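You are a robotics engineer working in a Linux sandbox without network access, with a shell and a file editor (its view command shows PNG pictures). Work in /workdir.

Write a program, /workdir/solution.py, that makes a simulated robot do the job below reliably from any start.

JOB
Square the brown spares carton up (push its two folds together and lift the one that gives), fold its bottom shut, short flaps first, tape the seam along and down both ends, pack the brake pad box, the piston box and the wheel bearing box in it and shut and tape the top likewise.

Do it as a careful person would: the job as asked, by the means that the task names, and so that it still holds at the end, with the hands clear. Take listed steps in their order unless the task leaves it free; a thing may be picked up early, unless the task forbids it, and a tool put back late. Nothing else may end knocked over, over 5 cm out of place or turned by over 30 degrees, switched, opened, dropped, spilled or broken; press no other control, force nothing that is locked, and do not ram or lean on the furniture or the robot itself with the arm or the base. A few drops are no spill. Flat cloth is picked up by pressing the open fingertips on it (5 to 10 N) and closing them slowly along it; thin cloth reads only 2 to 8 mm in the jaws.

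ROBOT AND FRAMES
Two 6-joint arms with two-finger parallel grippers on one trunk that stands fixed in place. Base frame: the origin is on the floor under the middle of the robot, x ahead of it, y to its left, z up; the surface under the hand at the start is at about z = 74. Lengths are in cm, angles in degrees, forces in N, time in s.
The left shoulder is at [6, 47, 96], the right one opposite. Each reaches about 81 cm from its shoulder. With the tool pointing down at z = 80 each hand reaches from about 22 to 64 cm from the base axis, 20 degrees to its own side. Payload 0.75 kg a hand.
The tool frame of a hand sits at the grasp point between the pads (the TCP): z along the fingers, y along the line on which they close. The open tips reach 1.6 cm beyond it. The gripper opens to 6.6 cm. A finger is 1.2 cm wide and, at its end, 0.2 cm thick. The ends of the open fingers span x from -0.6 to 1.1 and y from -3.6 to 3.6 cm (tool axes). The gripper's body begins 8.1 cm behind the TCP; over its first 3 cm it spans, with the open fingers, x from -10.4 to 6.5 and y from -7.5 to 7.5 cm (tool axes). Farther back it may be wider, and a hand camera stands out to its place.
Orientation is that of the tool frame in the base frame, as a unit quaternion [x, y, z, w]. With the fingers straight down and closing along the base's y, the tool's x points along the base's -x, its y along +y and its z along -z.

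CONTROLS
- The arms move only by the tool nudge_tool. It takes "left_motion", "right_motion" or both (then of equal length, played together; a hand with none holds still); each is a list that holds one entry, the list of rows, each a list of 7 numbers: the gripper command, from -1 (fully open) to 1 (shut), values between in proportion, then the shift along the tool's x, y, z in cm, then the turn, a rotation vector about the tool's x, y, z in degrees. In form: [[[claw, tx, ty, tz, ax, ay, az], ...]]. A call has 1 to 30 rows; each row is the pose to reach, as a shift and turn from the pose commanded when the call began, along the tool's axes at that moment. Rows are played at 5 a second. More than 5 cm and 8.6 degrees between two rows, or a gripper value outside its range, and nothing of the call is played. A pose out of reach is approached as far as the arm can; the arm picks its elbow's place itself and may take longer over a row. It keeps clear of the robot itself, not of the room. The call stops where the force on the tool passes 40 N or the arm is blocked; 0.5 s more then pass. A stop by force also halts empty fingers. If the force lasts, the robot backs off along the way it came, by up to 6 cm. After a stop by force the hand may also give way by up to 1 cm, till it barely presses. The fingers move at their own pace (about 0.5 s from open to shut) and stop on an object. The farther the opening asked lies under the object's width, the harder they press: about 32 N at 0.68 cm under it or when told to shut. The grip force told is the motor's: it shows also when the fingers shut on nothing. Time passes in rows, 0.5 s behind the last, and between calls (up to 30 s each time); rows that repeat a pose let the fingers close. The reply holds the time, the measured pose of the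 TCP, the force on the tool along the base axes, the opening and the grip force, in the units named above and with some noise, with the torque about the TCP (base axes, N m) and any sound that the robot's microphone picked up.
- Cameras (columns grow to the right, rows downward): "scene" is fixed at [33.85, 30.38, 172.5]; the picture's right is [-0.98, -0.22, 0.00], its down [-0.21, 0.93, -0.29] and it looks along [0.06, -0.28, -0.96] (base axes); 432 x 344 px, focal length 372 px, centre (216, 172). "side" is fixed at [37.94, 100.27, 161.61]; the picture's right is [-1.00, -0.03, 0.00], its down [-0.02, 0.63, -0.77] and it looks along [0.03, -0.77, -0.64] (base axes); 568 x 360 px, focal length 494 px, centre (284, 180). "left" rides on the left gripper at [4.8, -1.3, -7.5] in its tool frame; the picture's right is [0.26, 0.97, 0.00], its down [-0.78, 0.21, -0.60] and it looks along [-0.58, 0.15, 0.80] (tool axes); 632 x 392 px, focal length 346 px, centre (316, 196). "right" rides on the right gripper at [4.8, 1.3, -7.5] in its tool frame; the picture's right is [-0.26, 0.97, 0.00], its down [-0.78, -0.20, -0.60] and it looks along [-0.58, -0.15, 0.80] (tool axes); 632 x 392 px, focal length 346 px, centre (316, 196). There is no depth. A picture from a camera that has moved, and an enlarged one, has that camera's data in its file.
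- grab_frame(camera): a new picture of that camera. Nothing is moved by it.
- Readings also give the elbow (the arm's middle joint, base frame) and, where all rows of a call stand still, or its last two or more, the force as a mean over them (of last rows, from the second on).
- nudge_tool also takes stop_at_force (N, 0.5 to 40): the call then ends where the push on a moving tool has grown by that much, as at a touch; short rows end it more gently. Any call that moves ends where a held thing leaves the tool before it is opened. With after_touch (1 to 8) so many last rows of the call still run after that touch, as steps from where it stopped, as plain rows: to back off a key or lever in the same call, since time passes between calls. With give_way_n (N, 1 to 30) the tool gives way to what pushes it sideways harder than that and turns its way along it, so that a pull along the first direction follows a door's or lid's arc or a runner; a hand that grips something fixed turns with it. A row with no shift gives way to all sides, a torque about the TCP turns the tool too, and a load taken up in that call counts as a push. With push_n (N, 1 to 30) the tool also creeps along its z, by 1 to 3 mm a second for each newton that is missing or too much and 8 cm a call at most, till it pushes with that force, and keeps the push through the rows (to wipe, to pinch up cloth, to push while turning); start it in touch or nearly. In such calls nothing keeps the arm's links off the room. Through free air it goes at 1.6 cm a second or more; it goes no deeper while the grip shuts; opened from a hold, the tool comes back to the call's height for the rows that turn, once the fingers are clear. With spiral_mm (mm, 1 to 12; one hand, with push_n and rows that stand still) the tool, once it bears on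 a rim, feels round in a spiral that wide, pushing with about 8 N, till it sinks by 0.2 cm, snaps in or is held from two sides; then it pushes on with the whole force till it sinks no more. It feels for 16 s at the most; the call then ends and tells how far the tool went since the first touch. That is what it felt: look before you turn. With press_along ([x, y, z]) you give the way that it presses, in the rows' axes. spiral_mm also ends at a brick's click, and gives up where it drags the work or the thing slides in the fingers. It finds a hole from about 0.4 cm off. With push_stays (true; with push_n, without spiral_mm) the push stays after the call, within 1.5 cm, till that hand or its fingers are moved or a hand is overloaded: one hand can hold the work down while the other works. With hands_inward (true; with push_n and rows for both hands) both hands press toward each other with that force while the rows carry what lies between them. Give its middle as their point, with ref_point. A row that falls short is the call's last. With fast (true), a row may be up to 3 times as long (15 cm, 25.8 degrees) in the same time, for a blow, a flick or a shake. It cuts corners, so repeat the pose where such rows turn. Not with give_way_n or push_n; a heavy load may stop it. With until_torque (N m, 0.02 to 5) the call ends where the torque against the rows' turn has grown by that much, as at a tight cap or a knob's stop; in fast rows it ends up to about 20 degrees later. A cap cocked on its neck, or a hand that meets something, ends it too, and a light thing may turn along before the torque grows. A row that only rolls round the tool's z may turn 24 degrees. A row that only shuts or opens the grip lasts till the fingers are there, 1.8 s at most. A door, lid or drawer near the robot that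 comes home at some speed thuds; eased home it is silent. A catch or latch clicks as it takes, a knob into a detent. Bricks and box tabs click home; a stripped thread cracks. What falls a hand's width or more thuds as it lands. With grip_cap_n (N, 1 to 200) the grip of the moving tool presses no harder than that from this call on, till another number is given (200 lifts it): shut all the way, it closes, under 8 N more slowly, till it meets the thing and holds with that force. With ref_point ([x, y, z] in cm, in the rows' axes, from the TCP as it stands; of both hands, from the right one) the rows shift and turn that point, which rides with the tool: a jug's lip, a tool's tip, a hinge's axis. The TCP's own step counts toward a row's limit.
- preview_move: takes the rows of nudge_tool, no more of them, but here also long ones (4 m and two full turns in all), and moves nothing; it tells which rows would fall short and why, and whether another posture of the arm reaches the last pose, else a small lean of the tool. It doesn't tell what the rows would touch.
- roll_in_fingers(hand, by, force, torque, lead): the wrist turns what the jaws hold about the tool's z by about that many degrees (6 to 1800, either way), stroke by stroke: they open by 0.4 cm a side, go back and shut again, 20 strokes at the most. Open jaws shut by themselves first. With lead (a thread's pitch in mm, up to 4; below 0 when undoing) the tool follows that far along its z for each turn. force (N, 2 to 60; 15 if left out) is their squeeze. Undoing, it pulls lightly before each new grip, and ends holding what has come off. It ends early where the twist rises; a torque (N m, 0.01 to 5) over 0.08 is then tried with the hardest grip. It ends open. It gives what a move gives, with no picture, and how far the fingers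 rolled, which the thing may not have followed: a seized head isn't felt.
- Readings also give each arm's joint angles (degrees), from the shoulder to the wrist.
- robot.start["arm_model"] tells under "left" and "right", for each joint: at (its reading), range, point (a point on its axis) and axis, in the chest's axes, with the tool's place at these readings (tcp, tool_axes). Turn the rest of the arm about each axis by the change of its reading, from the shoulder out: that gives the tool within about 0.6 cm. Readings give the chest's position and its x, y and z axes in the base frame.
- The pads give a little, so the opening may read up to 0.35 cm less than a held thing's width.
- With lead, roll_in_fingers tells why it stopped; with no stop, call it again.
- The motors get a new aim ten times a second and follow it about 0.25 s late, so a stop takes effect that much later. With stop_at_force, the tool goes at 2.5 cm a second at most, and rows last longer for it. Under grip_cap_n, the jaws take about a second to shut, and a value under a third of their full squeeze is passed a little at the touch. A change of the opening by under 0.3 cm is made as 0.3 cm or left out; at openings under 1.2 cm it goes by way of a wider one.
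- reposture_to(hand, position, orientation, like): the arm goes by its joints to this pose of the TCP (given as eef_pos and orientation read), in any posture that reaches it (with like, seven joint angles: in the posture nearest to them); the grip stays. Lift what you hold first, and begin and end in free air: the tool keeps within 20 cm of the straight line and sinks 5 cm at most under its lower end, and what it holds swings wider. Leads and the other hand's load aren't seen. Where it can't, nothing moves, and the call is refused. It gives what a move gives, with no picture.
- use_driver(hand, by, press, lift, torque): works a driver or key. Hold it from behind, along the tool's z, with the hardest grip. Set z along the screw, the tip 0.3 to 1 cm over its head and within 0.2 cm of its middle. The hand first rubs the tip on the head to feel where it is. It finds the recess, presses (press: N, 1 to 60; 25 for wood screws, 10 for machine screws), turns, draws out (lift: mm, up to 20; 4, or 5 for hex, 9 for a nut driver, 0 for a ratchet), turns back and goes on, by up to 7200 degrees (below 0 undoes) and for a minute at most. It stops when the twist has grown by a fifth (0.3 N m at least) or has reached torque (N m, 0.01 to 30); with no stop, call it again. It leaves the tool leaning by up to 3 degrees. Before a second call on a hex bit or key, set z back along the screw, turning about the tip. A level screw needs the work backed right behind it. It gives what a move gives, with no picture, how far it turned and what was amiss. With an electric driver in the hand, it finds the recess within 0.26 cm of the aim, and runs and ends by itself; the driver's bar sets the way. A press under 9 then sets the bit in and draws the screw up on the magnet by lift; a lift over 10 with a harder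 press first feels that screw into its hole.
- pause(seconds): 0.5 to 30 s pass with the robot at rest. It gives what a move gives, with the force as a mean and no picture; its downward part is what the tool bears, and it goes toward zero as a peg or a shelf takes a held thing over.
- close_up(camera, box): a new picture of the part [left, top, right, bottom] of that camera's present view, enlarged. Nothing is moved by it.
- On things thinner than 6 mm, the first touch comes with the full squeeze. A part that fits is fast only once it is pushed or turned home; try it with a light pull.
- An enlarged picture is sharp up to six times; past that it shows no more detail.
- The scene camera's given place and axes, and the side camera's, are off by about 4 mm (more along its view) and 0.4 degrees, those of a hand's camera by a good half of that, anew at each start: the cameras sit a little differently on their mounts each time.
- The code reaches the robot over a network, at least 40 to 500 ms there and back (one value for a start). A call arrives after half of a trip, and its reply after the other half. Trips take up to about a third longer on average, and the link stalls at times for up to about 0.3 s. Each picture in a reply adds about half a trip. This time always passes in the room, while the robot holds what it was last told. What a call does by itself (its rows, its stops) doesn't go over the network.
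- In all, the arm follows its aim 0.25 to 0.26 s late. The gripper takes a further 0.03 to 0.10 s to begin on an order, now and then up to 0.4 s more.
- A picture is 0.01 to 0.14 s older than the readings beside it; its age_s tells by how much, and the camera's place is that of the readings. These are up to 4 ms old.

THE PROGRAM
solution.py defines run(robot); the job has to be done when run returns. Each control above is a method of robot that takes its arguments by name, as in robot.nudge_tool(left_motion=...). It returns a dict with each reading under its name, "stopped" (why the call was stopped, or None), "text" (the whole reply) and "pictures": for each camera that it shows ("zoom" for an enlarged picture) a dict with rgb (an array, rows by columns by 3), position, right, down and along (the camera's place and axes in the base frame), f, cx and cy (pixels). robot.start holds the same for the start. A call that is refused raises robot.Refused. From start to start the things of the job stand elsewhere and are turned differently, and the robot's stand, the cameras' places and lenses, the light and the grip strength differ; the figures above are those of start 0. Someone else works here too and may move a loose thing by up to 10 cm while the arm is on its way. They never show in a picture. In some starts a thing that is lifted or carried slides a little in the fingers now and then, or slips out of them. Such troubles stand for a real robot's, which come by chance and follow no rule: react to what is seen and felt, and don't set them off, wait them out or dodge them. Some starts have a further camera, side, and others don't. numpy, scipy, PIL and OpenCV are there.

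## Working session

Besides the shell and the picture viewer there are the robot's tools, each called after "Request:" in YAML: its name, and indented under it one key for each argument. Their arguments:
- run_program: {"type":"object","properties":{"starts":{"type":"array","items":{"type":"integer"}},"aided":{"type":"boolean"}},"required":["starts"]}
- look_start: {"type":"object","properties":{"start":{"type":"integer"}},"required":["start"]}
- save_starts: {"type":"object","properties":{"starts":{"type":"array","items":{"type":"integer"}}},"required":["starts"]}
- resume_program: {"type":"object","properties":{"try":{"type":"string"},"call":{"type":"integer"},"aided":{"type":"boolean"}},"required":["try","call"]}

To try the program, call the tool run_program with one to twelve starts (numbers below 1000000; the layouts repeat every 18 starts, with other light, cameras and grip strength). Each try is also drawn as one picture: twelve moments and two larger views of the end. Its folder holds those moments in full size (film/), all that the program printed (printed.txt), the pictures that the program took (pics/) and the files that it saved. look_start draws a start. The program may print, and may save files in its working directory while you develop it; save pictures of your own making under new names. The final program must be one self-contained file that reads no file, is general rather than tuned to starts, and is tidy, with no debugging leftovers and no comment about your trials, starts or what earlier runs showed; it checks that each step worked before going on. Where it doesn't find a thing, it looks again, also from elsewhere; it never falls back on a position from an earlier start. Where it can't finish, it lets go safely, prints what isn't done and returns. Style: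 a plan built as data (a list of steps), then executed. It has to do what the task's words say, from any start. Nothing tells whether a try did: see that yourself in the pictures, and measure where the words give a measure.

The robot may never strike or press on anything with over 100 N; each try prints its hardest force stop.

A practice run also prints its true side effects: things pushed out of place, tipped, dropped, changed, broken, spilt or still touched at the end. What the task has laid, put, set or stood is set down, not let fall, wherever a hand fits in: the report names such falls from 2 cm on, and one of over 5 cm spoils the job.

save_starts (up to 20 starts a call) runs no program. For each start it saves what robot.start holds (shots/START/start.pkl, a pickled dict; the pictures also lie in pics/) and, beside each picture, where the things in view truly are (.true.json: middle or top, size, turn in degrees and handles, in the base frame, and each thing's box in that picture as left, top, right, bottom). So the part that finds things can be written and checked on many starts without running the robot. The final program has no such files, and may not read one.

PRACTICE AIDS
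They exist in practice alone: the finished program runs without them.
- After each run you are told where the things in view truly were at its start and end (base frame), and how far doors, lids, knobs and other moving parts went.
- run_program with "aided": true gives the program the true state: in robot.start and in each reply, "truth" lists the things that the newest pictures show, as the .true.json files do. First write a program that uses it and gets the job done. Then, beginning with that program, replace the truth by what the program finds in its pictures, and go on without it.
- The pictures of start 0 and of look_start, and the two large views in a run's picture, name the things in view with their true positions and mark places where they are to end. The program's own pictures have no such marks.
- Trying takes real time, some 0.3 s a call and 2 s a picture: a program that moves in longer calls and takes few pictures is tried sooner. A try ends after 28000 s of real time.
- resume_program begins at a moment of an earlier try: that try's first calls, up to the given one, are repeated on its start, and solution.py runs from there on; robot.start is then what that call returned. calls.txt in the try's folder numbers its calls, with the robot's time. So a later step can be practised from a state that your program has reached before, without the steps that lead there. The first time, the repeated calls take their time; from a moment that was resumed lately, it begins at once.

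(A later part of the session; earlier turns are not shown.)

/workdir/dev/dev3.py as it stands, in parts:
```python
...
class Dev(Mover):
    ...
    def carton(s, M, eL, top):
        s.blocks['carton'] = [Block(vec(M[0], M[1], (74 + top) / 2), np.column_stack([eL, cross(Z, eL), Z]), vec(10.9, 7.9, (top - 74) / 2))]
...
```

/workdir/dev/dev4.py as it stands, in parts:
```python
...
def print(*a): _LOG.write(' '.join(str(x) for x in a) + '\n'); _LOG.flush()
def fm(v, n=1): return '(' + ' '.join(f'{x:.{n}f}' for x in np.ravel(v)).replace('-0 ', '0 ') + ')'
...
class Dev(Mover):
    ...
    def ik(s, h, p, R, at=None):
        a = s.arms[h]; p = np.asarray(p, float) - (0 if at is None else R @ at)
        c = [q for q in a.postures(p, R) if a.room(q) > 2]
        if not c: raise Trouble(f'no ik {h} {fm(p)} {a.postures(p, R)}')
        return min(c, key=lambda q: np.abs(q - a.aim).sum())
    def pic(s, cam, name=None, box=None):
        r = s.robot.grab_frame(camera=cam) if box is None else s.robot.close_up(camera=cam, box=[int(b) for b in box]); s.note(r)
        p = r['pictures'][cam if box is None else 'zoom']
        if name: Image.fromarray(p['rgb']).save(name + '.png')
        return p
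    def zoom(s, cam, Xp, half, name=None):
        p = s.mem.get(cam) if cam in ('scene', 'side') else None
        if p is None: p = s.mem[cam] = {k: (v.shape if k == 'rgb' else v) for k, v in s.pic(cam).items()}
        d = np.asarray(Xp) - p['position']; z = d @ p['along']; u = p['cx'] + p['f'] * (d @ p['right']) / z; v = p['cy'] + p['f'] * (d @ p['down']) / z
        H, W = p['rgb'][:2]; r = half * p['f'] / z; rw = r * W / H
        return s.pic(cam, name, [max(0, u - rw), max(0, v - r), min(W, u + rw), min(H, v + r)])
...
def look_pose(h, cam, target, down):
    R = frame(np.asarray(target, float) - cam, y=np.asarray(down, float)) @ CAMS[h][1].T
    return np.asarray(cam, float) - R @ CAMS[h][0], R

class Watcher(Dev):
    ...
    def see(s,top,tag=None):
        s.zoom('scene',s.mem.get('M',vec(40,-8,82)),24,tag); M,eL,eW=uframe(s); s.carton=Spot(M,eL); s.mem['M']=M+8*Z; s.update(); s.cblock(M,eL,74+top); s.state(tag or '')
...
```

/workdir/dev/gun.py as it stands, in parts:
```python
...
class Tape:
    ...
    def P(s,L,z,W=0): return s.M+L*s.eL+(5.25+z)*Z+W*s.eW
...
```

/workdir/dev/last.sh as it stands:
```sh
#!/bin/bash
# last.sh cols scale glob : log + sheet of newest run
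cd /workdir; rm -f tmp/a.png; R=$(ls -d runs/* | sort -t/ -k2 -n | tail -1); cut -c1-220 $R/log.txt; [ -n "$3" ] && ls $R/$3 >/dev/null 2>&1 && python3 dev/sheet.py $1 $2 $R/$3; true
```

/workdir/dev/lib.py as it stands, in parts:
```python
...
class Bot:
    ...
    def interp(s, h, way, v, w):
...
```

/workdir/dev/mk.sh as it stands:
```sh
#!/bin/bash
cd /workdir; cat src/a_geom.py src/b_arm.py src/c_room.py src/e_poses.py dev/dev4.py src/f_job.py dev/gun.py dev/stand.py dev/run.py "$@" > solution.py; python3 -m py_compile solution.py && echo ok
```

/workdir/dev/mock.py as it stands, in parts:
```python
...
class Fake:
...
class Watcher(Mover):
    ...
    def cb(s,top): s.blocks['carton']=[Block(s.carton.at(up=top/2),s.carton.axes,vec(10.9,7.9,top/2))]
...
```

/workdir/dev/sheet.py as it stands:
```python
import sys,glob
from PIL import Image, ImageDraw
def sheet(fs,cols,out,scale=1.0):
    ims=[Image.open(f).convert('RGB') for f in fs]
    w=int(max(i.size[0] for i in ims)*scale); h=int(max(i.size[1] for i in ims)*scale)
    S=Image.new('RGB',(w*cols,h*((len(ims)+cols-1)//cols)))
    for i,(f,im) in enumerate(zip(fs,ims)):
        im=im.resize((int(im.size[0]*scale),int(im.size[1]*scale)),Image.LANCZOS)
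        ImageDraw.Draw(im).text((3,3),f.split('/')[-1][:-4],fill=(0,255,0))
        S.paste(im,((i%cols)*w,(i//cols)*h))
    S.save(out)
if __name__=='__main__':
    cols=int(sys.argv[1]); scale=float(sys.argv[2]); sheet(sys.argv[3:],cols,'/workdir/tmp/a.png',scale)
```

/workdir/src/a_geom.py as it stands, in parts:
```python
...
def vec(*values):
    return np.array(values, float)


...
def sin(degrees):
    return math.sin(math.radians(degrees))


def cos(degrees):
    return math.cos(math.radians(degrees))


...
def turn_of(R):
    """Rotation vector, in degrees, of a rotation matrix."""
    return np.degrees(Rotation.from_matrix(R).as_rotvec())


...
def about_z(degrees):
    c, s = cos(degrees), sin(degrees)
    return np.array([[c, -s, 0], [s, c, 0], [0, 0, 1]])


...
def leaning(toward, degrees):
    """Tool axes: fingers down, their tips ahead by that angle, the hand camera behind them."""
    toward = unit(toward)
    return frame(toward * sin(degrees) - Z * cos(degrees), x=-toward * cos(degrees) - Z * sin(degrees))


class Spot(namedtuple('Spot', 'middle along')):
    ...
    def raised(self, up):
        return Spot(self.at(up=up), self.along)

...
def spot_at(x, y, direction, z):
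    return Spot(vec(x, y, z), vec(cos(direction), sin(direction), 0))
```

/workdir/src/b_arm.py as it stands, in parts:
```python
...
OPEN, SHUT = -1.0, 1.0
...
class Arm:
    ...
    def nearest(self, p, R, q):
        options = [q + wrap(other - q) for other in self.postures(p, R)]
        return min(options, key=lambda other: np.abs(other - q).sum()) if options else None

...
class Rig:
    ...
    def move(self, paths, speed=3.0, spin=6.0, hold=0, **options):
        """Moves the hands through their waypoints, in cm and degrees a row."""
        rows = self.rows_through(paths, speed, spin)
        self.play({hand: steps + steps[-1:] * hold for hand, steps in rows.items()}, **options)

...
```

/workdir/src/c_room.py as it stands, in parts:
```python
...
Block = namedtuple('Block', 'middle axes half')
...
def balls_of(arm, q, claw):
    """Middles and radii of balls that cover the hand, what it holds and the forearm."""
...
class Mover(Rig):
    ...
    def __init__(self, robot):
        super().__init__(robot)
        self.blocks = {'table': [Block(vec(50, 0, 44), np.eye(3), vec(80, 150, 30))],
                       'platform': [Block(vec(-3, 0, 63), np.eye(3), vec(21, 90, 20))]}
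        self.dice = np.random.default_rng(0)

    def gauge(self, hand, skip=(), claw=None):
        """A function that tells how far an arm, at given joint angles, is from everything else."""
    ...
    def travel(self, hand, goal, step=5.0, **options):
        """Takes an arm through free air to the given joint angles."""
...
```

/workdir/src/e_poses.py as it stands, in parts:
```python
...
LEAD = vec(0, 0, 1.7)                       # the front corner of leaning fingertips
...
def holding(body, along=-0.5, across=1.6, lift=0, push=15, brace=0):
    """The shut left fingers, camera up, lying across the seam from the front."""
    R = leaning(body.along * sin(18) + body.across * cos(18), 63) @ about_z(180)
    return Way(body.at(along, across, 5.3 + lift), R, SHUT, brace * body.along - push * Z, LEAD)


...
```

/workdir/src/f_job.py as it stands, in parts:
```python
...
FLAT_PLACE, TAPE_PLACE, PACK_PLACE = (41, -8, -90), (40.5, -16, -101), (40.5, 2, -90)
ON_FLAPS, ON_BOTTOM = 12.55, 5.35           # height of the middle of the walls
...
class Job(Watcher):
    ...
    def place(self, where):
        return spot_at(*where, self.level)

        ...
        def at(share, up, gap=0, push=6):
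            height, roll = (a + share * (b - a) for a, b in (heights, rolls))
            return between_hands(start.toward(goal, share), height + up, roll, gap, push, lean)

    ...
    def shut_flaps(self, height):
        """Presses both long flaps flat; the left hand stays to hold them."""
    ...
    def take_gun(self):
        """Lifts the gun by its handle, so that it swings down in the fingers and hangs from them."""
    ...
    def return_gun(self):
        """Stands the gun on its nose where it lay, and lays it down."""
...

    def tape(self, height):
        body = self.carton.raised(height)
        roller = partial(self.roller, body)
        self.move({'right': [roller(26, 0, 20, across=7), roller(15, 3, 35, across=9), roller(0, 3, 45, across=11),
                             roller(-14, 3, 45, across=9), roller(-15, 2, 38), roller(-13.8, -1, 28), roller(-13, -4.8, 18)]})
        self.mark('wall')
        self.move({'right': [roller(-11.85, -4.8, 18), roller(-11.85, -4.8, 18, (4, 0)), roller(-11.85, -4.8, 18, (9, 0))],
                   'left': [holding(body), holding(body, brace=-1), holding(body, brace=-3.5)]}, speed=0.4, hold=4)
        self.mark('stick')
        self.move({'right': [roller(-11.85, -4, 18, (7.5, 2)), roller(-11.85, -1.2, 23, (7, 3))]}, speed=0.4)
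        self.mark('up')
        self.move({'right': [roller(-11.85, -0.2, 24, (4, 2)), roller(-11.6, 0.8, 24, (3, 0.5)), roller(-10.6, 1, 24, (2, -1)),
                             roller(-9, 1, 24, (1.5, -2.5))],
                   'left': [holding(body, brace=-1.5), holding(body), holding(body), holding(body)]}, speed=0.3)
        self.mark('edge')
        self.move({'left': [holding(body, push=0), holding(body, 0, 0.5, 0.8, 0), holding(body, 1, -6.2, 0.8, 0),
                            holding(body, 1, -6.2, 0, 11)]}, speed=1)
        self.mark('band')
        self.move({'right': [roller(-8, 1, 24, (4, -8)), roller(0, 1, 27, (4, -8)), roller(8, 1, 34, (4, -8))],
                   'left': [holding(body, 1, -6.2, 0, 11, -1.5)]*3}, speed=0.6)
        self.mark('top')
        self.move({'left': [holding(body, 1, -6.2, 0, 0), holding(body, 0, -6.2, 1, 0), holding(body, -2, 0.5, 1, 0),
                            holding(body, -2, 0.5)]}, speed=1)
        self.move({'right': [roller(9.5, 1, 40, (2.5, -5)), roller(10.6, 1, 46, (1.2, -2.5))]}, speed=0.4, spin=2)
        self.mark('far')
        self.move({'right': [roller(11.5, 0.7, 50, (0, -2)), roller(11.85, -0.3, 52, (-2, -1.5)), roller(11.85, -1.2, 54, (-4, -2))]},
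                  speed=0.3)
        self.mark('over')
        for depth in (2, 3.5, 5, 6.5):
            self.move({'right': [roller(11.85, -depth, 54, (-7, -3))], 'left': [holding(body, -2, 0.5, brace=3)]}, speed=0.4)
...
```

```bash
cd /workdir && dev/last.sh 3 0.6 'm*.png'; tail -8 runs/078_start0/calls.txt | cut -c1-200; cat dev/mock.py dev/gun.py dev/stand.py dev/run.py
```

```text
resumed 643.2 643.2
[643.2]  C(46.5 -17.0 79.2) y-101 t90 W(90.0) b(90 90 90 90) t(90 90 90 90)
  gun  h(-0.2 -0.1 0.1) piv 99 wob -0.4 yaw-2.0 tilt66 z[76.8, 107.3] w2.18 M[-0.1, 0.11, 0.04]
  gun  h(-0.2 -0.1 0.1) piv 101 wob -0.7 yaw-2.0 tilt61 z[78.3, 108.0] w2.18 M[-0.05, 0.44, -0.04]
[674.9] wall C(46.5 -17.1 79.2) y-101 t90 W(90.1) b(90 90 90 90) t(90 90 90 90) |l(40.3 -15.8 84.4) e(-0.4 -0.4 -0.3) F(-6 9 25) |r(41.3 -2.6 80.1) e(-0.1 0.2 0.3) F(-4 -5 -6)
      roller (-13.5 -0.1 -4.6) phi 19 side -0 M [-0.12, 0.05, -0.03]
[681.7] stick C(46.5 -17.1 79.2) y-101 t90 W(90.1) b(90 90 90 90) t(90 90 90 90) |l(40.2 -15.8 84.4) e(-0.4 -0.4 -0.3) F(-1 -4 21) |r(41.1 -3.5 80.1) e(-0.1 0.4 0.3) F(-2 6 -4)
      roller (-12.3 0.0 -4.8) phi 19 side -0 M [2.15, -0.25, -0.13]
   >> 686.5 ['heard=rip, rip']
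[686.5] up C(46.5 -17.1 79.2) y-101 t90 W(90.0) b(90 90 90 90) t(90 90 90 90) |l(40.2 -15.7 84.4) e(-0.4 -0.4 -0.3) F(-3 -2 23) |r(41.5 -4.0 84.1) e(0.2 -0.1 0.7) F(7 13 -2)
      roller (-12.2 0.6 -0.6) phi 25 side 1 M [0.91, -0.14, -0.07]
   >> 694.1 ['heard=rip']
[694.1] edge C(46.5 -17.1 79.2) y-101 t90 W(90.0) b(90 90 90 90) t(90 90 90 90) |l(40.8 -15.5 84.4) e(0.1 -0.1 -0.3) F(1 -4 20) |r(40.9 -6.8 85.8) e(0.2 -0.1 0.2) F(4 5 3)
      roller (-9.2 0.2 0.9) phi 24 side -0 M [0.04, 0.08, 0.0]
   >> 698.1 ["left hand out of reach, approached as far as the arm can=row 12 (row 12: the arm would meet the robot's body; short by 3.1 cm and 2.0 degrees)"]
TROUBLE a move ended early: out of reach solution.py", line 285, in move
    self.play({hand: steps + steps[-1:] * hold for hand, steps in rows.items()}, **options)
    ~~~~~~~~~^^^^^^^^^^^^^^^^^^^^^^^^^^^^^^^^^^^^^^^^^^^^^^^^^^^^^^^^^^^^^^^^^^^^^^^^^^^^^^
  File "solution.py", line 305, in play
    self.send(poses, **options)
    ~~~~~~~~~^^^^^^^^^^^^^^^^^^
  File "solution.py", line 590, in send
    try: super().send(poses, **o)
         ~~~~~~~~~~~~^^^^^^^^^^^^
  File "solution.py", line 330, in send
    raise Trouble(f"a move ended early: {reply['stopped'] or 'out of reach'}")
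<run_path>.Trouble: a move ended early: out of reach

310 675.3 s close_up
311 681.7 s nudge_tool
312 682.1 s close_up
313 686.5 s nudge_tool
314 686.9 s close_up
315 694.1 s nudge_tool
316 694.5 s close_up
317 698.1 s nudge_tool
import pickle,time
for f in ('a_geom','b_arm','c_room','e_poses'): exec(open(f'/workdir/src/{f}.py').read())
np.set_printoptions(precision=1, suppress=True, linewidth=160)
def fm(v, n=0): return '(' + ' '.join(f'{x:.{n}f}' for x in np.ravel(v)) + ')'
class Fake:
    def __init__(s,k): s.start=pickle.load(open(f'/workdir/shots/{k}/start.pkl','rb'))
class Watcher(Mover):
    level=74.0; rows=0
    def play(s,rows,**o):
        s.rows+=max(map(len,rows.values()))
        for h,st in rows.items():
            a=s.arms[h]; g=s.gauge(h,('carton','table','gun' if h=='right' else '')+(HANDS if len(rows)>1 else ())); Q=np.array([a.aim]+[x[0] for x in st])
            c=min(g(q) for q in Q); j=np.abs(np.diff(Q,axis=0)).max(); d=max(np.linalg.norm(a.links(q)[1][3]-a.shoulder) for q in Q); rm=min(map(a.room,Q))
            if c<0.5 or j>14 or d>58.5 or rm<6: print(f'   {sys._getframe(2).f_code.co_name}:{sys._getframe(2).f_lineno} {h} clear {c:.1f} jump {j:.0f} reach {d:.1f} room {rm:.0f}',fm(Q[0]),fm(Q[-1]))
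            a.aim,a.claw,a.force,a.at=st[-1]; a.read=a.aim-a.offset
    def find_grip(s):
        s.grip=Grip(-1.2*vec(-cos(PIVOT),0,sin(PIVOT)),PIVOT); s.arms['right'].load=s.grip.load; s.arms['right'].held=s.grip.balls
    def mark(s,t): pass
    def cb(s,top): s.blocks['carton']=[Block(s.carton.at(up=top/2),s.carton.axes,vec(10.9,7.9,top/2))]
import sys
exec(compile(open('/workdir/src/f_job.py').read(),'f_job','exec'))
def gunframe(b):
    t=b.truth['red tape gun']; return vec(*t['handles'][0]),vec(*t['centre']),t
def gunrel(b,tag=''):
    H,C,t=gunframe(b); p,R=b.arms['right'].pose
    h=R.T@(H-p); d=R.T@(C-H)
    print(f'  gun {tag} h{fm(h)} piv {math.degrees(math.atan2(d[2],-d[0])):.0f} wob {math.degrees(math.asin(d[1]/np.linalg.norm(d)))-10.25:.1f} yaw{t["yaw"]} tilt{t["tilt"]} z{t["foot_top_z"]} w{b.width("right")} M{b.reply["right_moment"]}')
def gunmodel(b):
    H,C,t=gunframe(b); p,R=b.arms['right'].pose
    h=R.T@(H-p); d=R.T@(C-H); u=unit(vec(d[0],0,d[2])); h[1]=0
    b.mem['roller']=h+23.75*u-3.55*Y; b.mem['G']=np.column_stack([u,Y,cross(u,Y)]); b.arms['right'].load=(0.4,h+11*u+1.5*Y)
def gunR(b,travel,psi):
    u=-(Z*cos(psi)+travel*sin(psi)); v=-travel*cos(psi)+Z*sin(psi)
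    return np.column_stack([u,v,cross(u,v)])@b.mem['G'].T
def gunway(b,travel,p,psi,force=None,flex=3.7):
    R=gunR(b,travel,psi); RO=b.mem['roller']; m,c=b.arms['right'].load; w=b.mem['G'][:,2]
    F=np.zeros(3) if force is None else force
    Mw=(cross(R@RO,-F)+cross(R@c,-9.81*m*Z))@(R@w)/100; D=turn(w,float(np.sign(Mw)*np.interp(abs(Mw),[0,.5,.9,1.3,2.5],[0,1.8,5.5,7,8])))
    return Way(p,R@D.T,force=F,at=D@RO)
def roller_true(b):
    H,C,t=gunframe(b); p,R=b.arms['right'].pose; d=unit(C-H); w=unit(cross(d,R[:,1])); u=turn(w,-10.25)@d; v=cross(w,u)
    return H+23.75*u-3.55*v,u,v,w
class Tape:
    def __init__(s,b):
        s.b=b; b.zoom('scene',(40,-10,88),25); s.M,s.eL,s.eW=sframe(b); b.ignore.add('red tape gun')
    def P(s,L,z,W=0): return s.M+L*s.eL+(5.25+z)*Z+W*s.eW
    def G(s,p,f,force=None): return gunway(s.b,s.eL,p,f,force)
    def look(s,tag,L=-11,half=7,cam='side'):
        b=s.b; b.zoom(cam,s.P(L,-1),half,tag); b.state(tag,'lr'); r,u,v,w=roller_true(b); d=r-s.P(0,0)
        print('   roller L,W,z',fm((d@s.eL,d@s.eW,d[2]),2),'phi %.1f'%math.degrees(math.atan2(-u@s.eL,-u[2])),'side %.1f'%math.degrees(math.asin(u@s.eW)),'M',b.reply['right_moment'],b.width('right'))
LEAD=vec(0,0,1.7); TRAIL=vec(1,0,1.7); S={'left':1,'right':-1}
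def sframe(b):
    T=b.truth; f=vec(*T['C']['centre']); eL=about_z(T['C']['yaw'])[:,0]
    if eL[1]>0: eL=-eL
    eW=cross(Z,eL); k=vec(*T['C back wall']['centre']) if 'centre' in T['C back wall'] else None
    s=1 if (k-f)@eW>0 else -1; w=T['C left wall']['now']
    M=f+s*7.68*eW+7.5*cos(w)*eL; return M,eL,eW
def both(b,ws,**k): b.go(left=[w['left'] for w in ws],right=[w['right'] for w in ws],**k)
def glide2(b,w,step=5):
    q={h:b.ik(h,w[h].p,w[h].R,w[h].at) for h in w}; n=max(1,math.ceil(max(np.abs(q[h]-b.arms[h].aim).max() for h in q)/step))
    print('glide',{h:fm(q[h],0) for h in q})
    b.play({h:[(b.arms[h].aim+k/n*(q[h]-b.arms[h].aim),b.arms[h].claw if w[h].claw is None else w[h].claw,np.zeros(3),np.zeros(3)) for k in range(1,n+1)] for h in q})
def qways(M,eL,eW,th,f=0,off=0,al=0,gap=6.6,r=3.5,d=4.3,lam=55,side=1):
    o={}
    for h,s in S.items():
        i=s*eL; w=side*eW; n=-i*cos(th)+Z*sin(th); a=i*sin(th)+Z*cos(th)
        R0=leaning(i,lam); sg=np.sign(R0[:,1]@w); R=R0@about_z(sg*al)
        o[h]=Way(M-10.67*i+4.7*Z+(7.68-d)*w+r*a+(0.3+off)*n,R,1-gap/3.3,force=-f*n,at=vec(0.6,-sg*(gap/2+0.1),1.7))
    return o
def pways(M,eL,roll,gap,f,claw=0.0):
    return {h:Way(M-s*(10.9+gap)*eL,turn(-eL,roll)@leaning(s*eL,86),claw,force=s*f*eL,at=TIP) for h,s in S.items()}
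def up(w,z): return w._replace(p=w.p+z*Z)
def flapat(M,eL,eW,side,L,r,th,off=0):
    i=-side*eW; n=-i*cos(th)+Z*sin(th); a=i*sin(th)+Z*cos(th)
    return M-7.68*i+5.05*Z+L*eL+r*a+(0.25+off)*n,n
def holdR(eL,eW,lean=63,beta=22): return leaning(eL*sin(beta)+eW*cos(beta),lean)@about_z(180)
def pickgun(b):
    b.go(right=[Way(vec(35,-40,100),leaning(Y,30))]); a=b.arms['right']
    ik=lambda p,R: [q for q in a.postures(p,R) if abs(q[3])<100][0]
    b.glide('right',ik(vec(32,-55,99),leaning(X,30)),5); b.pic('right')
    H,C,t=gunframe(b); g=H+vec(0.3,0,0.2); R=leaning(X,52); b.ignore.add('red tape gun')
    b.glide('right',ik(g+5*Z,R))
    b.go(right=[Way(g,R,-0.5)],speed=1.5); b.go(right=[Way(g,R,SHUT)],hold=4); b.mem['grasp']=g
    for k,(dz,l) in enumerate([(8,45),(16,36),(23,34),(30,34)]):
        b.glide('right',ik(g+dz*Z+dz/6*X,leaning(X,l)),3)
    b.zoom('side',g+vec(8,0,15),20); gunrel(b,'up'); gunmodel(b)
def putgun(b,H0):
    a=b.arms['right']; b.ignore.add('red tape gun')
    ik=lambda p,R: [q for q in a.postures(p,R) if abs(q[3])<100][0]
    def at(al,dz=0): return vec(H0[0]+24.75*(1-cos(al))+2.9*sin(al),H0[1],74+24.75*sin(al)+2.9*cos(al)+dz)
    b.glide('right',ik(at(62,5),leaning(X,34)),3); b.zoom('side',H0+vec(8,0,15),20,'p0'); gunrel(b,'over')
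    b.glide('right',ik(at(62,0),leaning(X,34)),2); a.load=(0.2,vec(0,0,0))
    for al,l in [(50,38),(38,42),(26,46),(14,50),(5,52),(0,52)]:
        b.glide('right',ik(at(al,0.2),leaning(X,l)),2)
        if al in (38,0): b.zoom('side',H0+vec(8,0,10),20,f'p{90-al}'); gunrel(b,f'al{al}')
    a.load=None; p,R=a.pose_of(a.aim)
    b.go(right=[Way(p,R,-0.5)],hold=3); b.glide('right',ik(p+12*Z,leaning(X,40)),3); b.zoom('side',H0+vec(8,0,10),20,'p99'); gunrel(b,'down')
def uframe(b):
    M,eL,eW=sframe(b); M[2]=74; return M,eL,eW

def run(robot):
    import types; m=types.ModuleType(__name__); m.__dict__.update(globals()); sys.modules[__name__]=m
    try: main(Job(robot))
    except Trouble as e: print('TROUBLE', e, traceback.format_exc()[-600:])
    except Exception as e: print('CRASH', traceback.format_exc()[-1200:])
```

View /workdir/tmp/a.png

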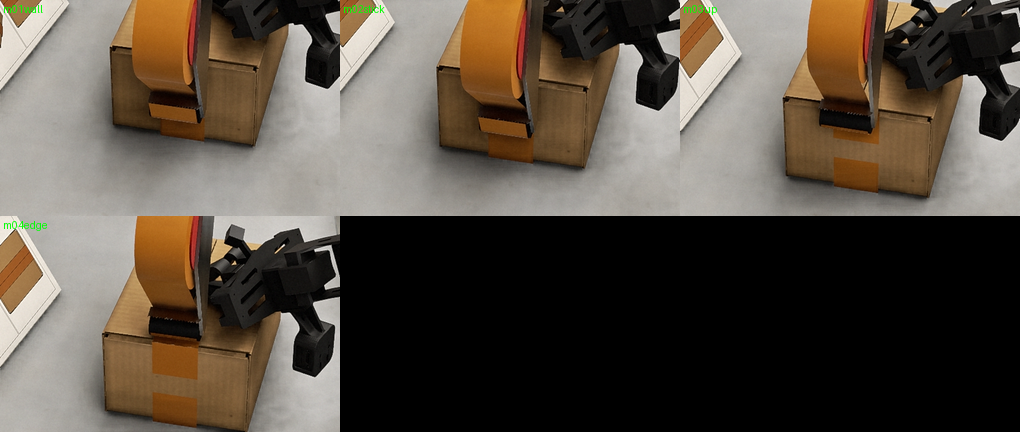

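```bash
cd /workdir
python3 - <<'E'
import re
p='src/e_poses.py'; s=open(p).read()
s=s.replace("R = leaning(body.along * sin(18) + body.across * cos(18), 63) @ about_z(180)","R = leaning(body.along * sin(18) + body.across * cos(18), np.interp(across, [-6, 0], [38, 63])) @ about_z(180)")
open(p,'w').write(s)
p='src/c_room.py'; s=open(p).read()
s=s.replace("Block(vec(-3, 0, 63), np.eye(3), vec(21, 90, 20))","Block(vec(-3, 0, 63), np.eye(3), vec(22, 90, 20.5))")
open(p,'w').write(s)
E
cat > dev/m1.py <<'E'
exec(open('/workdir/dev/mock.py').read())
for H in (ON_BOTTOM,ON_FLAPS):
  for pl in (TAPE_PLACE,(39,-15.5,-101)):
    print('==',H,pl)
    j=Job(Fake(0)); j.carton=j.place(pl); j.cb(H+5.3); j.gun=spot_at(35,-55.2,0,74)
    j.shut_flaps(H); j.take_gun(); j.tape(H); j.return_gun()
E
python3 dev/m1.py
```

```text
== 5.35 (40.5, -16, -101)
   tape:123 right clear 0.1 jump 7 reach 52.4 room 49 (-14 -2 108 12 41 -21) (49 21 72 -5 64 64)
   tape:129 right clear -1.9 jump 1 reach 54.2 room 46 (50 24 66 -9 74 64) (48 16 72 -5 70 62)
   tape:135 left clear -1.8 jump 6 reach 59.1 room 10 (70 60 52 -74 38 -88) (74 60 38 -31 57 -124)
   tape:138 left clear 3.1 jump 0 reach 59.0 room 10 (74 60 38 -31 57 -124) (74 60 38 -31 57 -124)
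   tape:141 left clear 3.1 jump 7 reach 59.0 room 10 (74 60 38 -31 57 -124) (70 56 61 -80 37 -81)
== 5.35 (39, -15.5, -101)
   tape:123 right clear 0.1 jump 7 reach 51.9 room 50 (-14 -2 108 12 41 -21) (51 20 73 -5 64 66)
   tape:129 right clear -1.9 jump 1 reach 53.7 room 48 (52 22 68 -9 74 66) (50 15 74 -6 70 64)
   tape:135 left clear -1.8 jump 6 reach 58.2 room 12 (71 58 57 -77 38 -84) (75 57 44 -33 55 -121)
== 12.55 (40.5, -16, -101)
   travel:96 left clear -1.6 jump 5 reach 53.7 room 32 (41 8 82 0 91 41) (80 38 67 -66 49 -94)
   travel:96 right clear -1.6 jump 5 reach 55.3 room 33 (55 28 60 -0 93 54) (13 13 96 49 59 -88)
   tape:123 right clear 0.1 jump 5 reach 56.2 room 41 (-14 -2 108 12 41 -21) (49 22 55 -4 79 63)
   tape:129 right clear -1.9 jump 1 reach 58.0 room 35 (50 26 47 -8 90 62) (48 19 54 -5 86 61)
   tape:135 left clear -1.8 jump 8 reach 60.3 room 10 (70 54 50 -65 40 -100) (74 59 26 -28 69 -131)
   tape:138 left clear 10.1 jump 0 reach 60.1 room 11 (74 59 26 -28 69 -131) (74 59 26 -28 69 -131)
   tape:141 left clear 4.6 jump 7 reach 60.1 room 11 (74 59 26 -28 69 -131) (70 49 60 -70 39 -94)
== 12.55 (39, -15.5, -101)
   travel:96 left clear -0.3 jump 5 reach 53.0 room 34 (41 8 82 0 91 41) (82 36 69 -68 50 -92)
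   travel:96 right clear -0.3 jump 5 reach 55.3 room 33 (55 28 60 -0 93 54) (14 11 100 49 58 -88)
   tape:123 right clear 0.1 jump 5 reach 55.7 room 41 (-14 -2 108 12 41 -21) (51 21 58 -5 78 65)
   tape:129 right clear -1.9 jump 1 reach 57.5 room 36 (52 25 50 -9 89 63) (50 18 56 -5 85 63)
   tape:135 left clear -1.8 jump 6 reach 59.4 room 16 (71 51 56 -68 41 -96) (75 54 36 -29 65 -128)
   tape:138 left clear 9.9 jump 0 reach 59.2 room 16 (75 54 36 -29 65 -128) (75 54 36 -29 65 -128)
   tape:141 left clear 4.6 jump 7 reach 59.2 room 16 (75 54 36 -29 65 -128) (72 47 64 -72 39 -90)
```

```bash
cd /workdir && python3 - <<'E'
p='src/e_poses.py'; s=open(p).read()
s=s.replace("    R = leaning(body.along * sin(18) + body.across * cos(18), np.interp(across, [-6, 0], [38, 63])) @ about_z(180)",
"    skew, lean = (np.interp(across, [-6.2, -1], ends) for ends in ([32, 18], [47, 63]))\n    R = leaning(body.along * sin(skew) + body.across * cos(skew), lean) @ about_z(180)")
open(p,'w').write(s)
p='src/f_job.py'; s=open(p).read()
s=s.replace("holding(body, 1, -6.2","holding(body, 0, -6.2")
open(p,'w').write(s)
E
python3 dev/m1.py | grep -v travel
cat > dev/e51.py <<'E'
FROM='078_start0'
def main(b):
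    b.tape(ON_BOTTOM, True); b.return_gun(); b.see(10.6,'z0'); print(b.truth['red tape gun'])
    p,R=look_pose('right',b.carton.at(28,0,22),b.carton.at(11,0,7),-Z); b.travel('right',b.ik('right',p,R)); b.pic('right','z1'); b.zoom('side',b.carton.at(-11,0,8),10,'z2')
E
python3 - <<'E'
p='/workdir/src/f_job.py'; s=open(p).read()
a=s.index("    def tape(self, height):"); b=s.index("        self.move({'left': [holding(body, push=0)")
head=s[a:b]
new=head.replace("def tape(self, height):","def start_tape(self, height):")+"\n    def tape(self, height, started=False):\n        if not started: self.start_tape(height)\n        body = self.carton.raised(height)\n        roller = partial(self.roller, body)\n"
s=s[:a]+new+s[b:]
open(p,'w').write(s)
E
dev/mk.sh dev/e51.py
```

```text
== 5.35 (40.5, -16, -101)
   tape:123 right clear 0.1 jump 7 reach 52.4 room 49 (-14 -2 108 12 41 -21) (49 21 72 -5 64 64)
   tape:129 right clear -1.9 jump 1 reach 54.2 room 46 (50 24 66 -9 74 64) (48 16 72 -5 70 62)
   tape:135 left clear -1.8 jump 5 reach 56.8 room 10 (70 60 52 -74 38 -88) (72 48 66 -44 30 -119)
== 5.35 (39, -15.5, -101)
   tape:123 right clear 0.1 jump 7 reach 51.9 room 50 (-14 -2 108 12 41 -21) (51 20 73 -5 64 66)
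   tape:129 right clear -1.9 jump 1 reach 53.7 room 48 (52 22 68 -9 74 66) (50 15 74 -6 70 64)
   tape:135 left clear -1.8 jump 5 reach 55.9 room 12 (71 58 57 -77 38 -84) (73 46 70 -47 30 -115)
== 12.55 (40.5, -16, -101)
   tape:123 right clear 0.1 jump 5 reach 56.2 room 41 (-14 -2 108 12 41 -21) (49 22 55 -4 79 63)
   tape:129 right clear -1.9 jump 1 reach 58.0 room 35 (50 26 47 -8 90 62) (48 19 54 -5 86 61)
   tape:135 left clear -1.8 jump 4 reach 57.1 room 16 (70 54 50 -65 40 -100) (72 42 62 -35 38 -130)
== 12.55 (39, -15.5, -101)
   tape:123 right clear 0.1 jump 5 reach 55.7 room 41 (-14 -2 108 12 41 -21) (51 21 58 -5 78 65)
   tape:129 right clear -1.9 jump 1 reach 57.5 room 36 (52 25 50 -9 89 63) (50 18 56 -5 85 63)
   tape:135 left clear -1.8 jump 5 reach 56.1 room 19 (71 51 56 -68 41 -96) (73 40 66 -38 37 -127)
ok
```

Request:
resume_program:
  try: "078_start0"
  call: 315
  aided: true

```text
start 0: the program ran to its end; ended at 698 s after 1 calls; force stops 0; side effects: spares carton back top is still touched; spares gun is still touched; picture: runs/079_start0/film.png
truly, at the start (base frame, cm): brown spares carton middle [44.7, -6.8, 74.2], turned -95.0 degrees; brake pad box middle [35.7, 30.8, 75.5], turned -66.0 degrees; brown spares carton inside top [40.2, -6.5, 81.8], turned -95.0 degrees; piston box middle [56.8, 17.9, 76.6], turned -100.0 degrees; wheel bearing box middle [49.8, 30.1, 75.4], turned -20.0 degrees; brown spares carton left bottom flap middle [36.5, -3.1, 74.8], turned to 0.0 degrees (shut 90.0, open 0.0); brown spares carton front bottom flap middle [35.8, -6.1, 74.2], turned to 0.0 degrees (shut 90.0, open 0.0); brown spares carton left wall middle [44.9, -3.8, 74.8], turned to 2.0 degrees (shut 90.0, open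 0.0); brown spares carton back bottom flap middle [34.5, -21.0, 75.1], turned to 0.0 degrees (shut 90.0, open 0.0); brown spares carton back wall middle [43.3, -21.8, 75.1], turned to 178.0 degrees (shut 90.0, open 0.0); brown spares carton left top flap middle [53.4, -4.6, 74.8], turned to 0.0 degrees (shut 90.0, open 0.0); brown spares carton front top flap middle [53.5, -7.6, 74.2], turned to 0.0 degrees (shut 90.0, open 0.0); brown spares carton back top flap middle [52.2, -22.6, 75.1], turned to 0.0 degrees (shut 90.0, open 0.0); leaflet middle [71.5, -12.5, 87.3], turned -109.0 degrees
truly, at the end (base frame, cm): brown spares carton middle [46.5, -17.1, 79.3], turned -101.0 degrees; wheel bearing box middle [39.9, -19.4, 79.1], turned -50.0 degrees; brown spares carton back top flap middle [35.1, -14.8, 84.3], turned to 90.2 degrees (shut 90.0, open 0.0); brown spares carton back wall middle [31.4, -14.0, 79.2], turned to 90.0 degrees (shut 90.0, open 0.0); brown spares carton left top flap middle [40.2, -8.8, 83.9], turned to 90.0 degrees (shut 90.0, open 0.0); brown spares carton right top flap middle [37.6, -22.3, 83.9], turned to 90.0 degrees (shut 90.0, open 0.0); brown spares carton front top flap middle [42.7, -16.3, 84.3], turned to 90.3 degrees (shut 90.0, open 0.0); red tape gun middle [40.8, -7.7, 100.6], turned 79.0 degrees; brown spares carton left wall middle [41.0, -5.1, 79.3], turned to 90.0 degrees (shut 90.0, open 0.0); brown spares carton right wall middle [36.8, -26.0, 79.3], turned to 90.0 degrees (shut 90.0, open 0.0); leaflet middle [71.5, -12.5, 87.3], turned -109.0 degrees
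truly, parts that move: brown spares carton left bottom flap turns from 90 (shut) to 0 (open) degrees: 0 at the start, 0 to 0 on the way, 0 at the end; brown spares carton front bottom flap turns from 90 (shut) to 0 (open) degrees: 0 at the start, 0 to 0 on the way, 0 at the end; brown spares carton left wall turns from 90 (shut) to 0 (open) degrees: 2 at the start, 2 to 90.1 on the way, 90 at the end; brown spares carton back bottom flap turns from 90 (shut) to 0 (open) degrees: 0 at the start, 0 to 0 on the way, 0 at the end; brown spares carton back wall turns from 90 (shut) to 0 (open) degrees: 178 at the start, 89.9 to 178 on the way, 90 at the end; brown spares carton left top flap turns from 90 (shut) to 0 (open) degrees: 0 at the start, 0 to 90 on the way, 90 at the end; brown spares carton front top flap turns from 90 (shut) to 0 (open) degrees: 0 at the start, 0 to 90.3 on the way, 90.3 at the end; brown spares carton back top flap turns from 90 (shut) to 0 (open) degrees: 0 at the start, 0 to 90.2 on the way, 90.2 at the end
```

```bash
cd /workdir && dev/last.sh 3 0.6 'm*.png' | head -20
```

```text
   >> 694.1 ['heard=rip']
resumed 694.1 694.1
   >> 694.1 ['heard=rip']
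   >> 697.8 ["left hand out of reach, approached as far as the arm can=row 14 (row 14: the arm would meet the robot's body; short by 0.4 cm and 0.0 degrees)"]
TROUBLE a move ended early: out of reach solution.py", line 285, in move
    self.play({hand: steps + steps[-1:] * hold for hand, steps in rows.items()}, **options)
    ~~~~~~~~~^^^^^^^^^^^^^^^^^^^^^^^^^^^^^^^^^^^^^^^^^^^^^^^^^^^^^^^^^^^^^^^^^^^^^^^^^^^^^^
  File "solution.py", line 305, in play
    self.send(poses, **options)
    ~~~~~~~~~^^^^^^^^^^^^^^^^^^
  File "solution.py", line 591, in send
    try: super().send(poses, **o)
         ~~~~~~~~~~~~^^^^^^^^^^^^
  File "solution.py", line 330, in send
    raise Trouble(f"a move ended early: {reply['stopped'] or 'out of reach'}")
<run_path>.Trouble: a move ended early: out of reach
```

```bash
cd /workdir && cat > dev/e52.py <<'E'
FROM='078_start0'
import re
def main(b):
    a=b.arms['left']; p0,R0=a.sent
    for lean,skew,z in [(63,18,84.4),(47,32,84.4),(42,32,84.4),(38,32,84.4),(47,18,84.4),(47,32,86),(47,32,88),(63,18,88),(63,18,91.6)]:
        R=leaning(about_z(-11-skew)@X,lean)@about_z(180); rows=[]
        xs=np.arange(40,24,-1.0)
        for x in xs:
            p=vec(x,-13,z)-R@LEAD; rows.append([1.0,*map(float,R0.T@(p-p0)),*map(float,turn_of(R0.T@R))])
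        t=b.robot.preview_move(left_motion=[rows])['text']
        m=re.search(r'row (\d+)[^;]*; short by ([\d.]+)',t)
        if m:
            x=xs[int(m[1])-1]+float(m[2]); q=a.nearest(vec(x,-13,z)-R@LEAD,R,a.aim); P,r=balls_of(a,q,SHUT)
            g=b.gauge('left',('carton','right','table','leaflet'))(q)
            print(lean,skew,z,'xmin',x,'model clear %.1f'%g, fm(P[15]),fm(P[16]),m[0][:60])
        else: print(lean,skew,z,t[:200])
E
dev/mk.sh dev/e52.py
```

```text
ok
```

Request:
resume_program:
  try: "078_start0"
  call: 315
  aided: true

```text
start 0: the program ran to its end; ended at 698 s after 9 calls; force stops 0; side effects: spares carton front top is still touched; spares gun is still touched; picture: runs/080_start0/film.png
truly, at the start (base frame, cm): brown spares carton middle [44.7, -6.8, 74.2], turned -95.0 degrees; brake pad box middle [35.7, 30.8, 75.5], turned -66.0 degrees; brown spares carton inside top [40.2, -6.5, 81.8], turned -95.0 degrees; piston box middle [56.8, 17.9, 76.6], turned -100.0 degrees; wheel bearing box middle [49.8, 30.1, 75.4], turned -20.0 degrees; brown spares carton left bottom flap middle [36.5, -3.1, 74.8], turned to 0.0 degrees (shut 90.0, open 0.0); brown spares carton front bottom flap middle [35.8, -6.1, 74.2], turned to 0.0 degrees (shut 90.0, open 0.0); brown spares carton left wall middle [44.9, -3.8, 74.8], turned to 2.0 degrees (shut 90.0, open 0.0); brown spares carton back bottom flap middle [34.5, -21.0, 75.1], turned to 0.0 degrees (shut 90.0, open 0.0); brown spares carton back wall middle [43.3, -21.8, 75.1], turned to 178.0 degrees (shut 90.0, open 0.0); brown spares carton left top flap middle [53.4, -4.6, 74.8], turned to 0.0 degrees (shut 90.0, open 0.0); brown spares carton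 front top flap middle [53.5, -7.6, 74.2], turned to 0.0 degrees (shut 90.0, open 0.0); brown spares carton back top flap middle [52.2, -22.6, 75.1], turned to 0.0 degrees (shut 90.0, open 0.0); leaflet middle [71.5, -12.5, 87.3], turned -109.0 degrees
truly, at the end (base frame, cm): brown spares carton middle [46.5, -17.1, 79.2], turned -101.0 degrees; wheel bearing box middle [39.9, -19.4, 79.1], turned -50.0 degrees; brown spares carton back top flap middle [35.2, -14.8, 84.3], turned to 90.2 degrees (shut 90.0, open 0.0); brown spares carton front top flap middle [42.7, -16.3, 84.3], turned to 90.3 degrees (shut 90.0, open 0.0); brown spares carton left top flap middle [40.3, -8.8, 83.9], turned to 90.0 degrees (shut 90.0, open 0.0); brown spares carton right top flap middle [37.6, -22.3, 83.9], turned to 90.0 degrees (shut 90.0, open 0.0); brown spares carton back wall middle [31.4, -14.0, 79.3], turned to 90.0 degrees (shut 90.0, open 0.0); brown spares carton left wall middle [41.0, -5.1, 79.3], turned to 90.0 degrees (shut 90.0, open 0.0); red tape gun middle [40.8, -7.7, 100.6], turned 79.0 degrees; brown spares carton right wall middle [36.8, -26.0, 79.3], turned to 90.0 degrees (shut 90.0, open 0.0); leaflet middle [71.5, -12.5, 87.3], turned -109.0 degrees
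truly, parts that move: brown spares carton left bottom flap turns from 90 (shut) to 0 (open) degrees: 0 at the start, 0 to 0 on the way, 0 at the end; brown spares carton front bottom flap turns from 90 (shut) to 0 (open) degrees: 0 at the start, 0 to 0 on the way, 0 at the end; brown spares carton left wall turns from 90 (shut) to 0 (open) degrees: 2 at the start, 2 to 90 on the way, 90 at the end; brown spares carton back bottom flap turns from 90 (shut) to 0 (open) degrees: 0 at the start, 0 to 0 on the way, 0 at the end; brown spares carton back wall turns from 90 (shut) to 0 (open) degrees: 178 at the start, 90 to 178 on the way, 90 at the end; brown spares carton left top flap turns from 90 (shut) to 0 (open) degrees: 0 at the start, 0 to 90 on the way, 90 at the end; brown spares carton front top flap turns from 90 (shut) to 0 (open) degrees: 0 at the start, 0 to 90.3 on the way, 90.3 at the end; brown spares carton back top flap turns from 90 (shut) to 0 (open) degrees: 0 at the start, 0 to 90.2 on the way, 90.2 at the end
```

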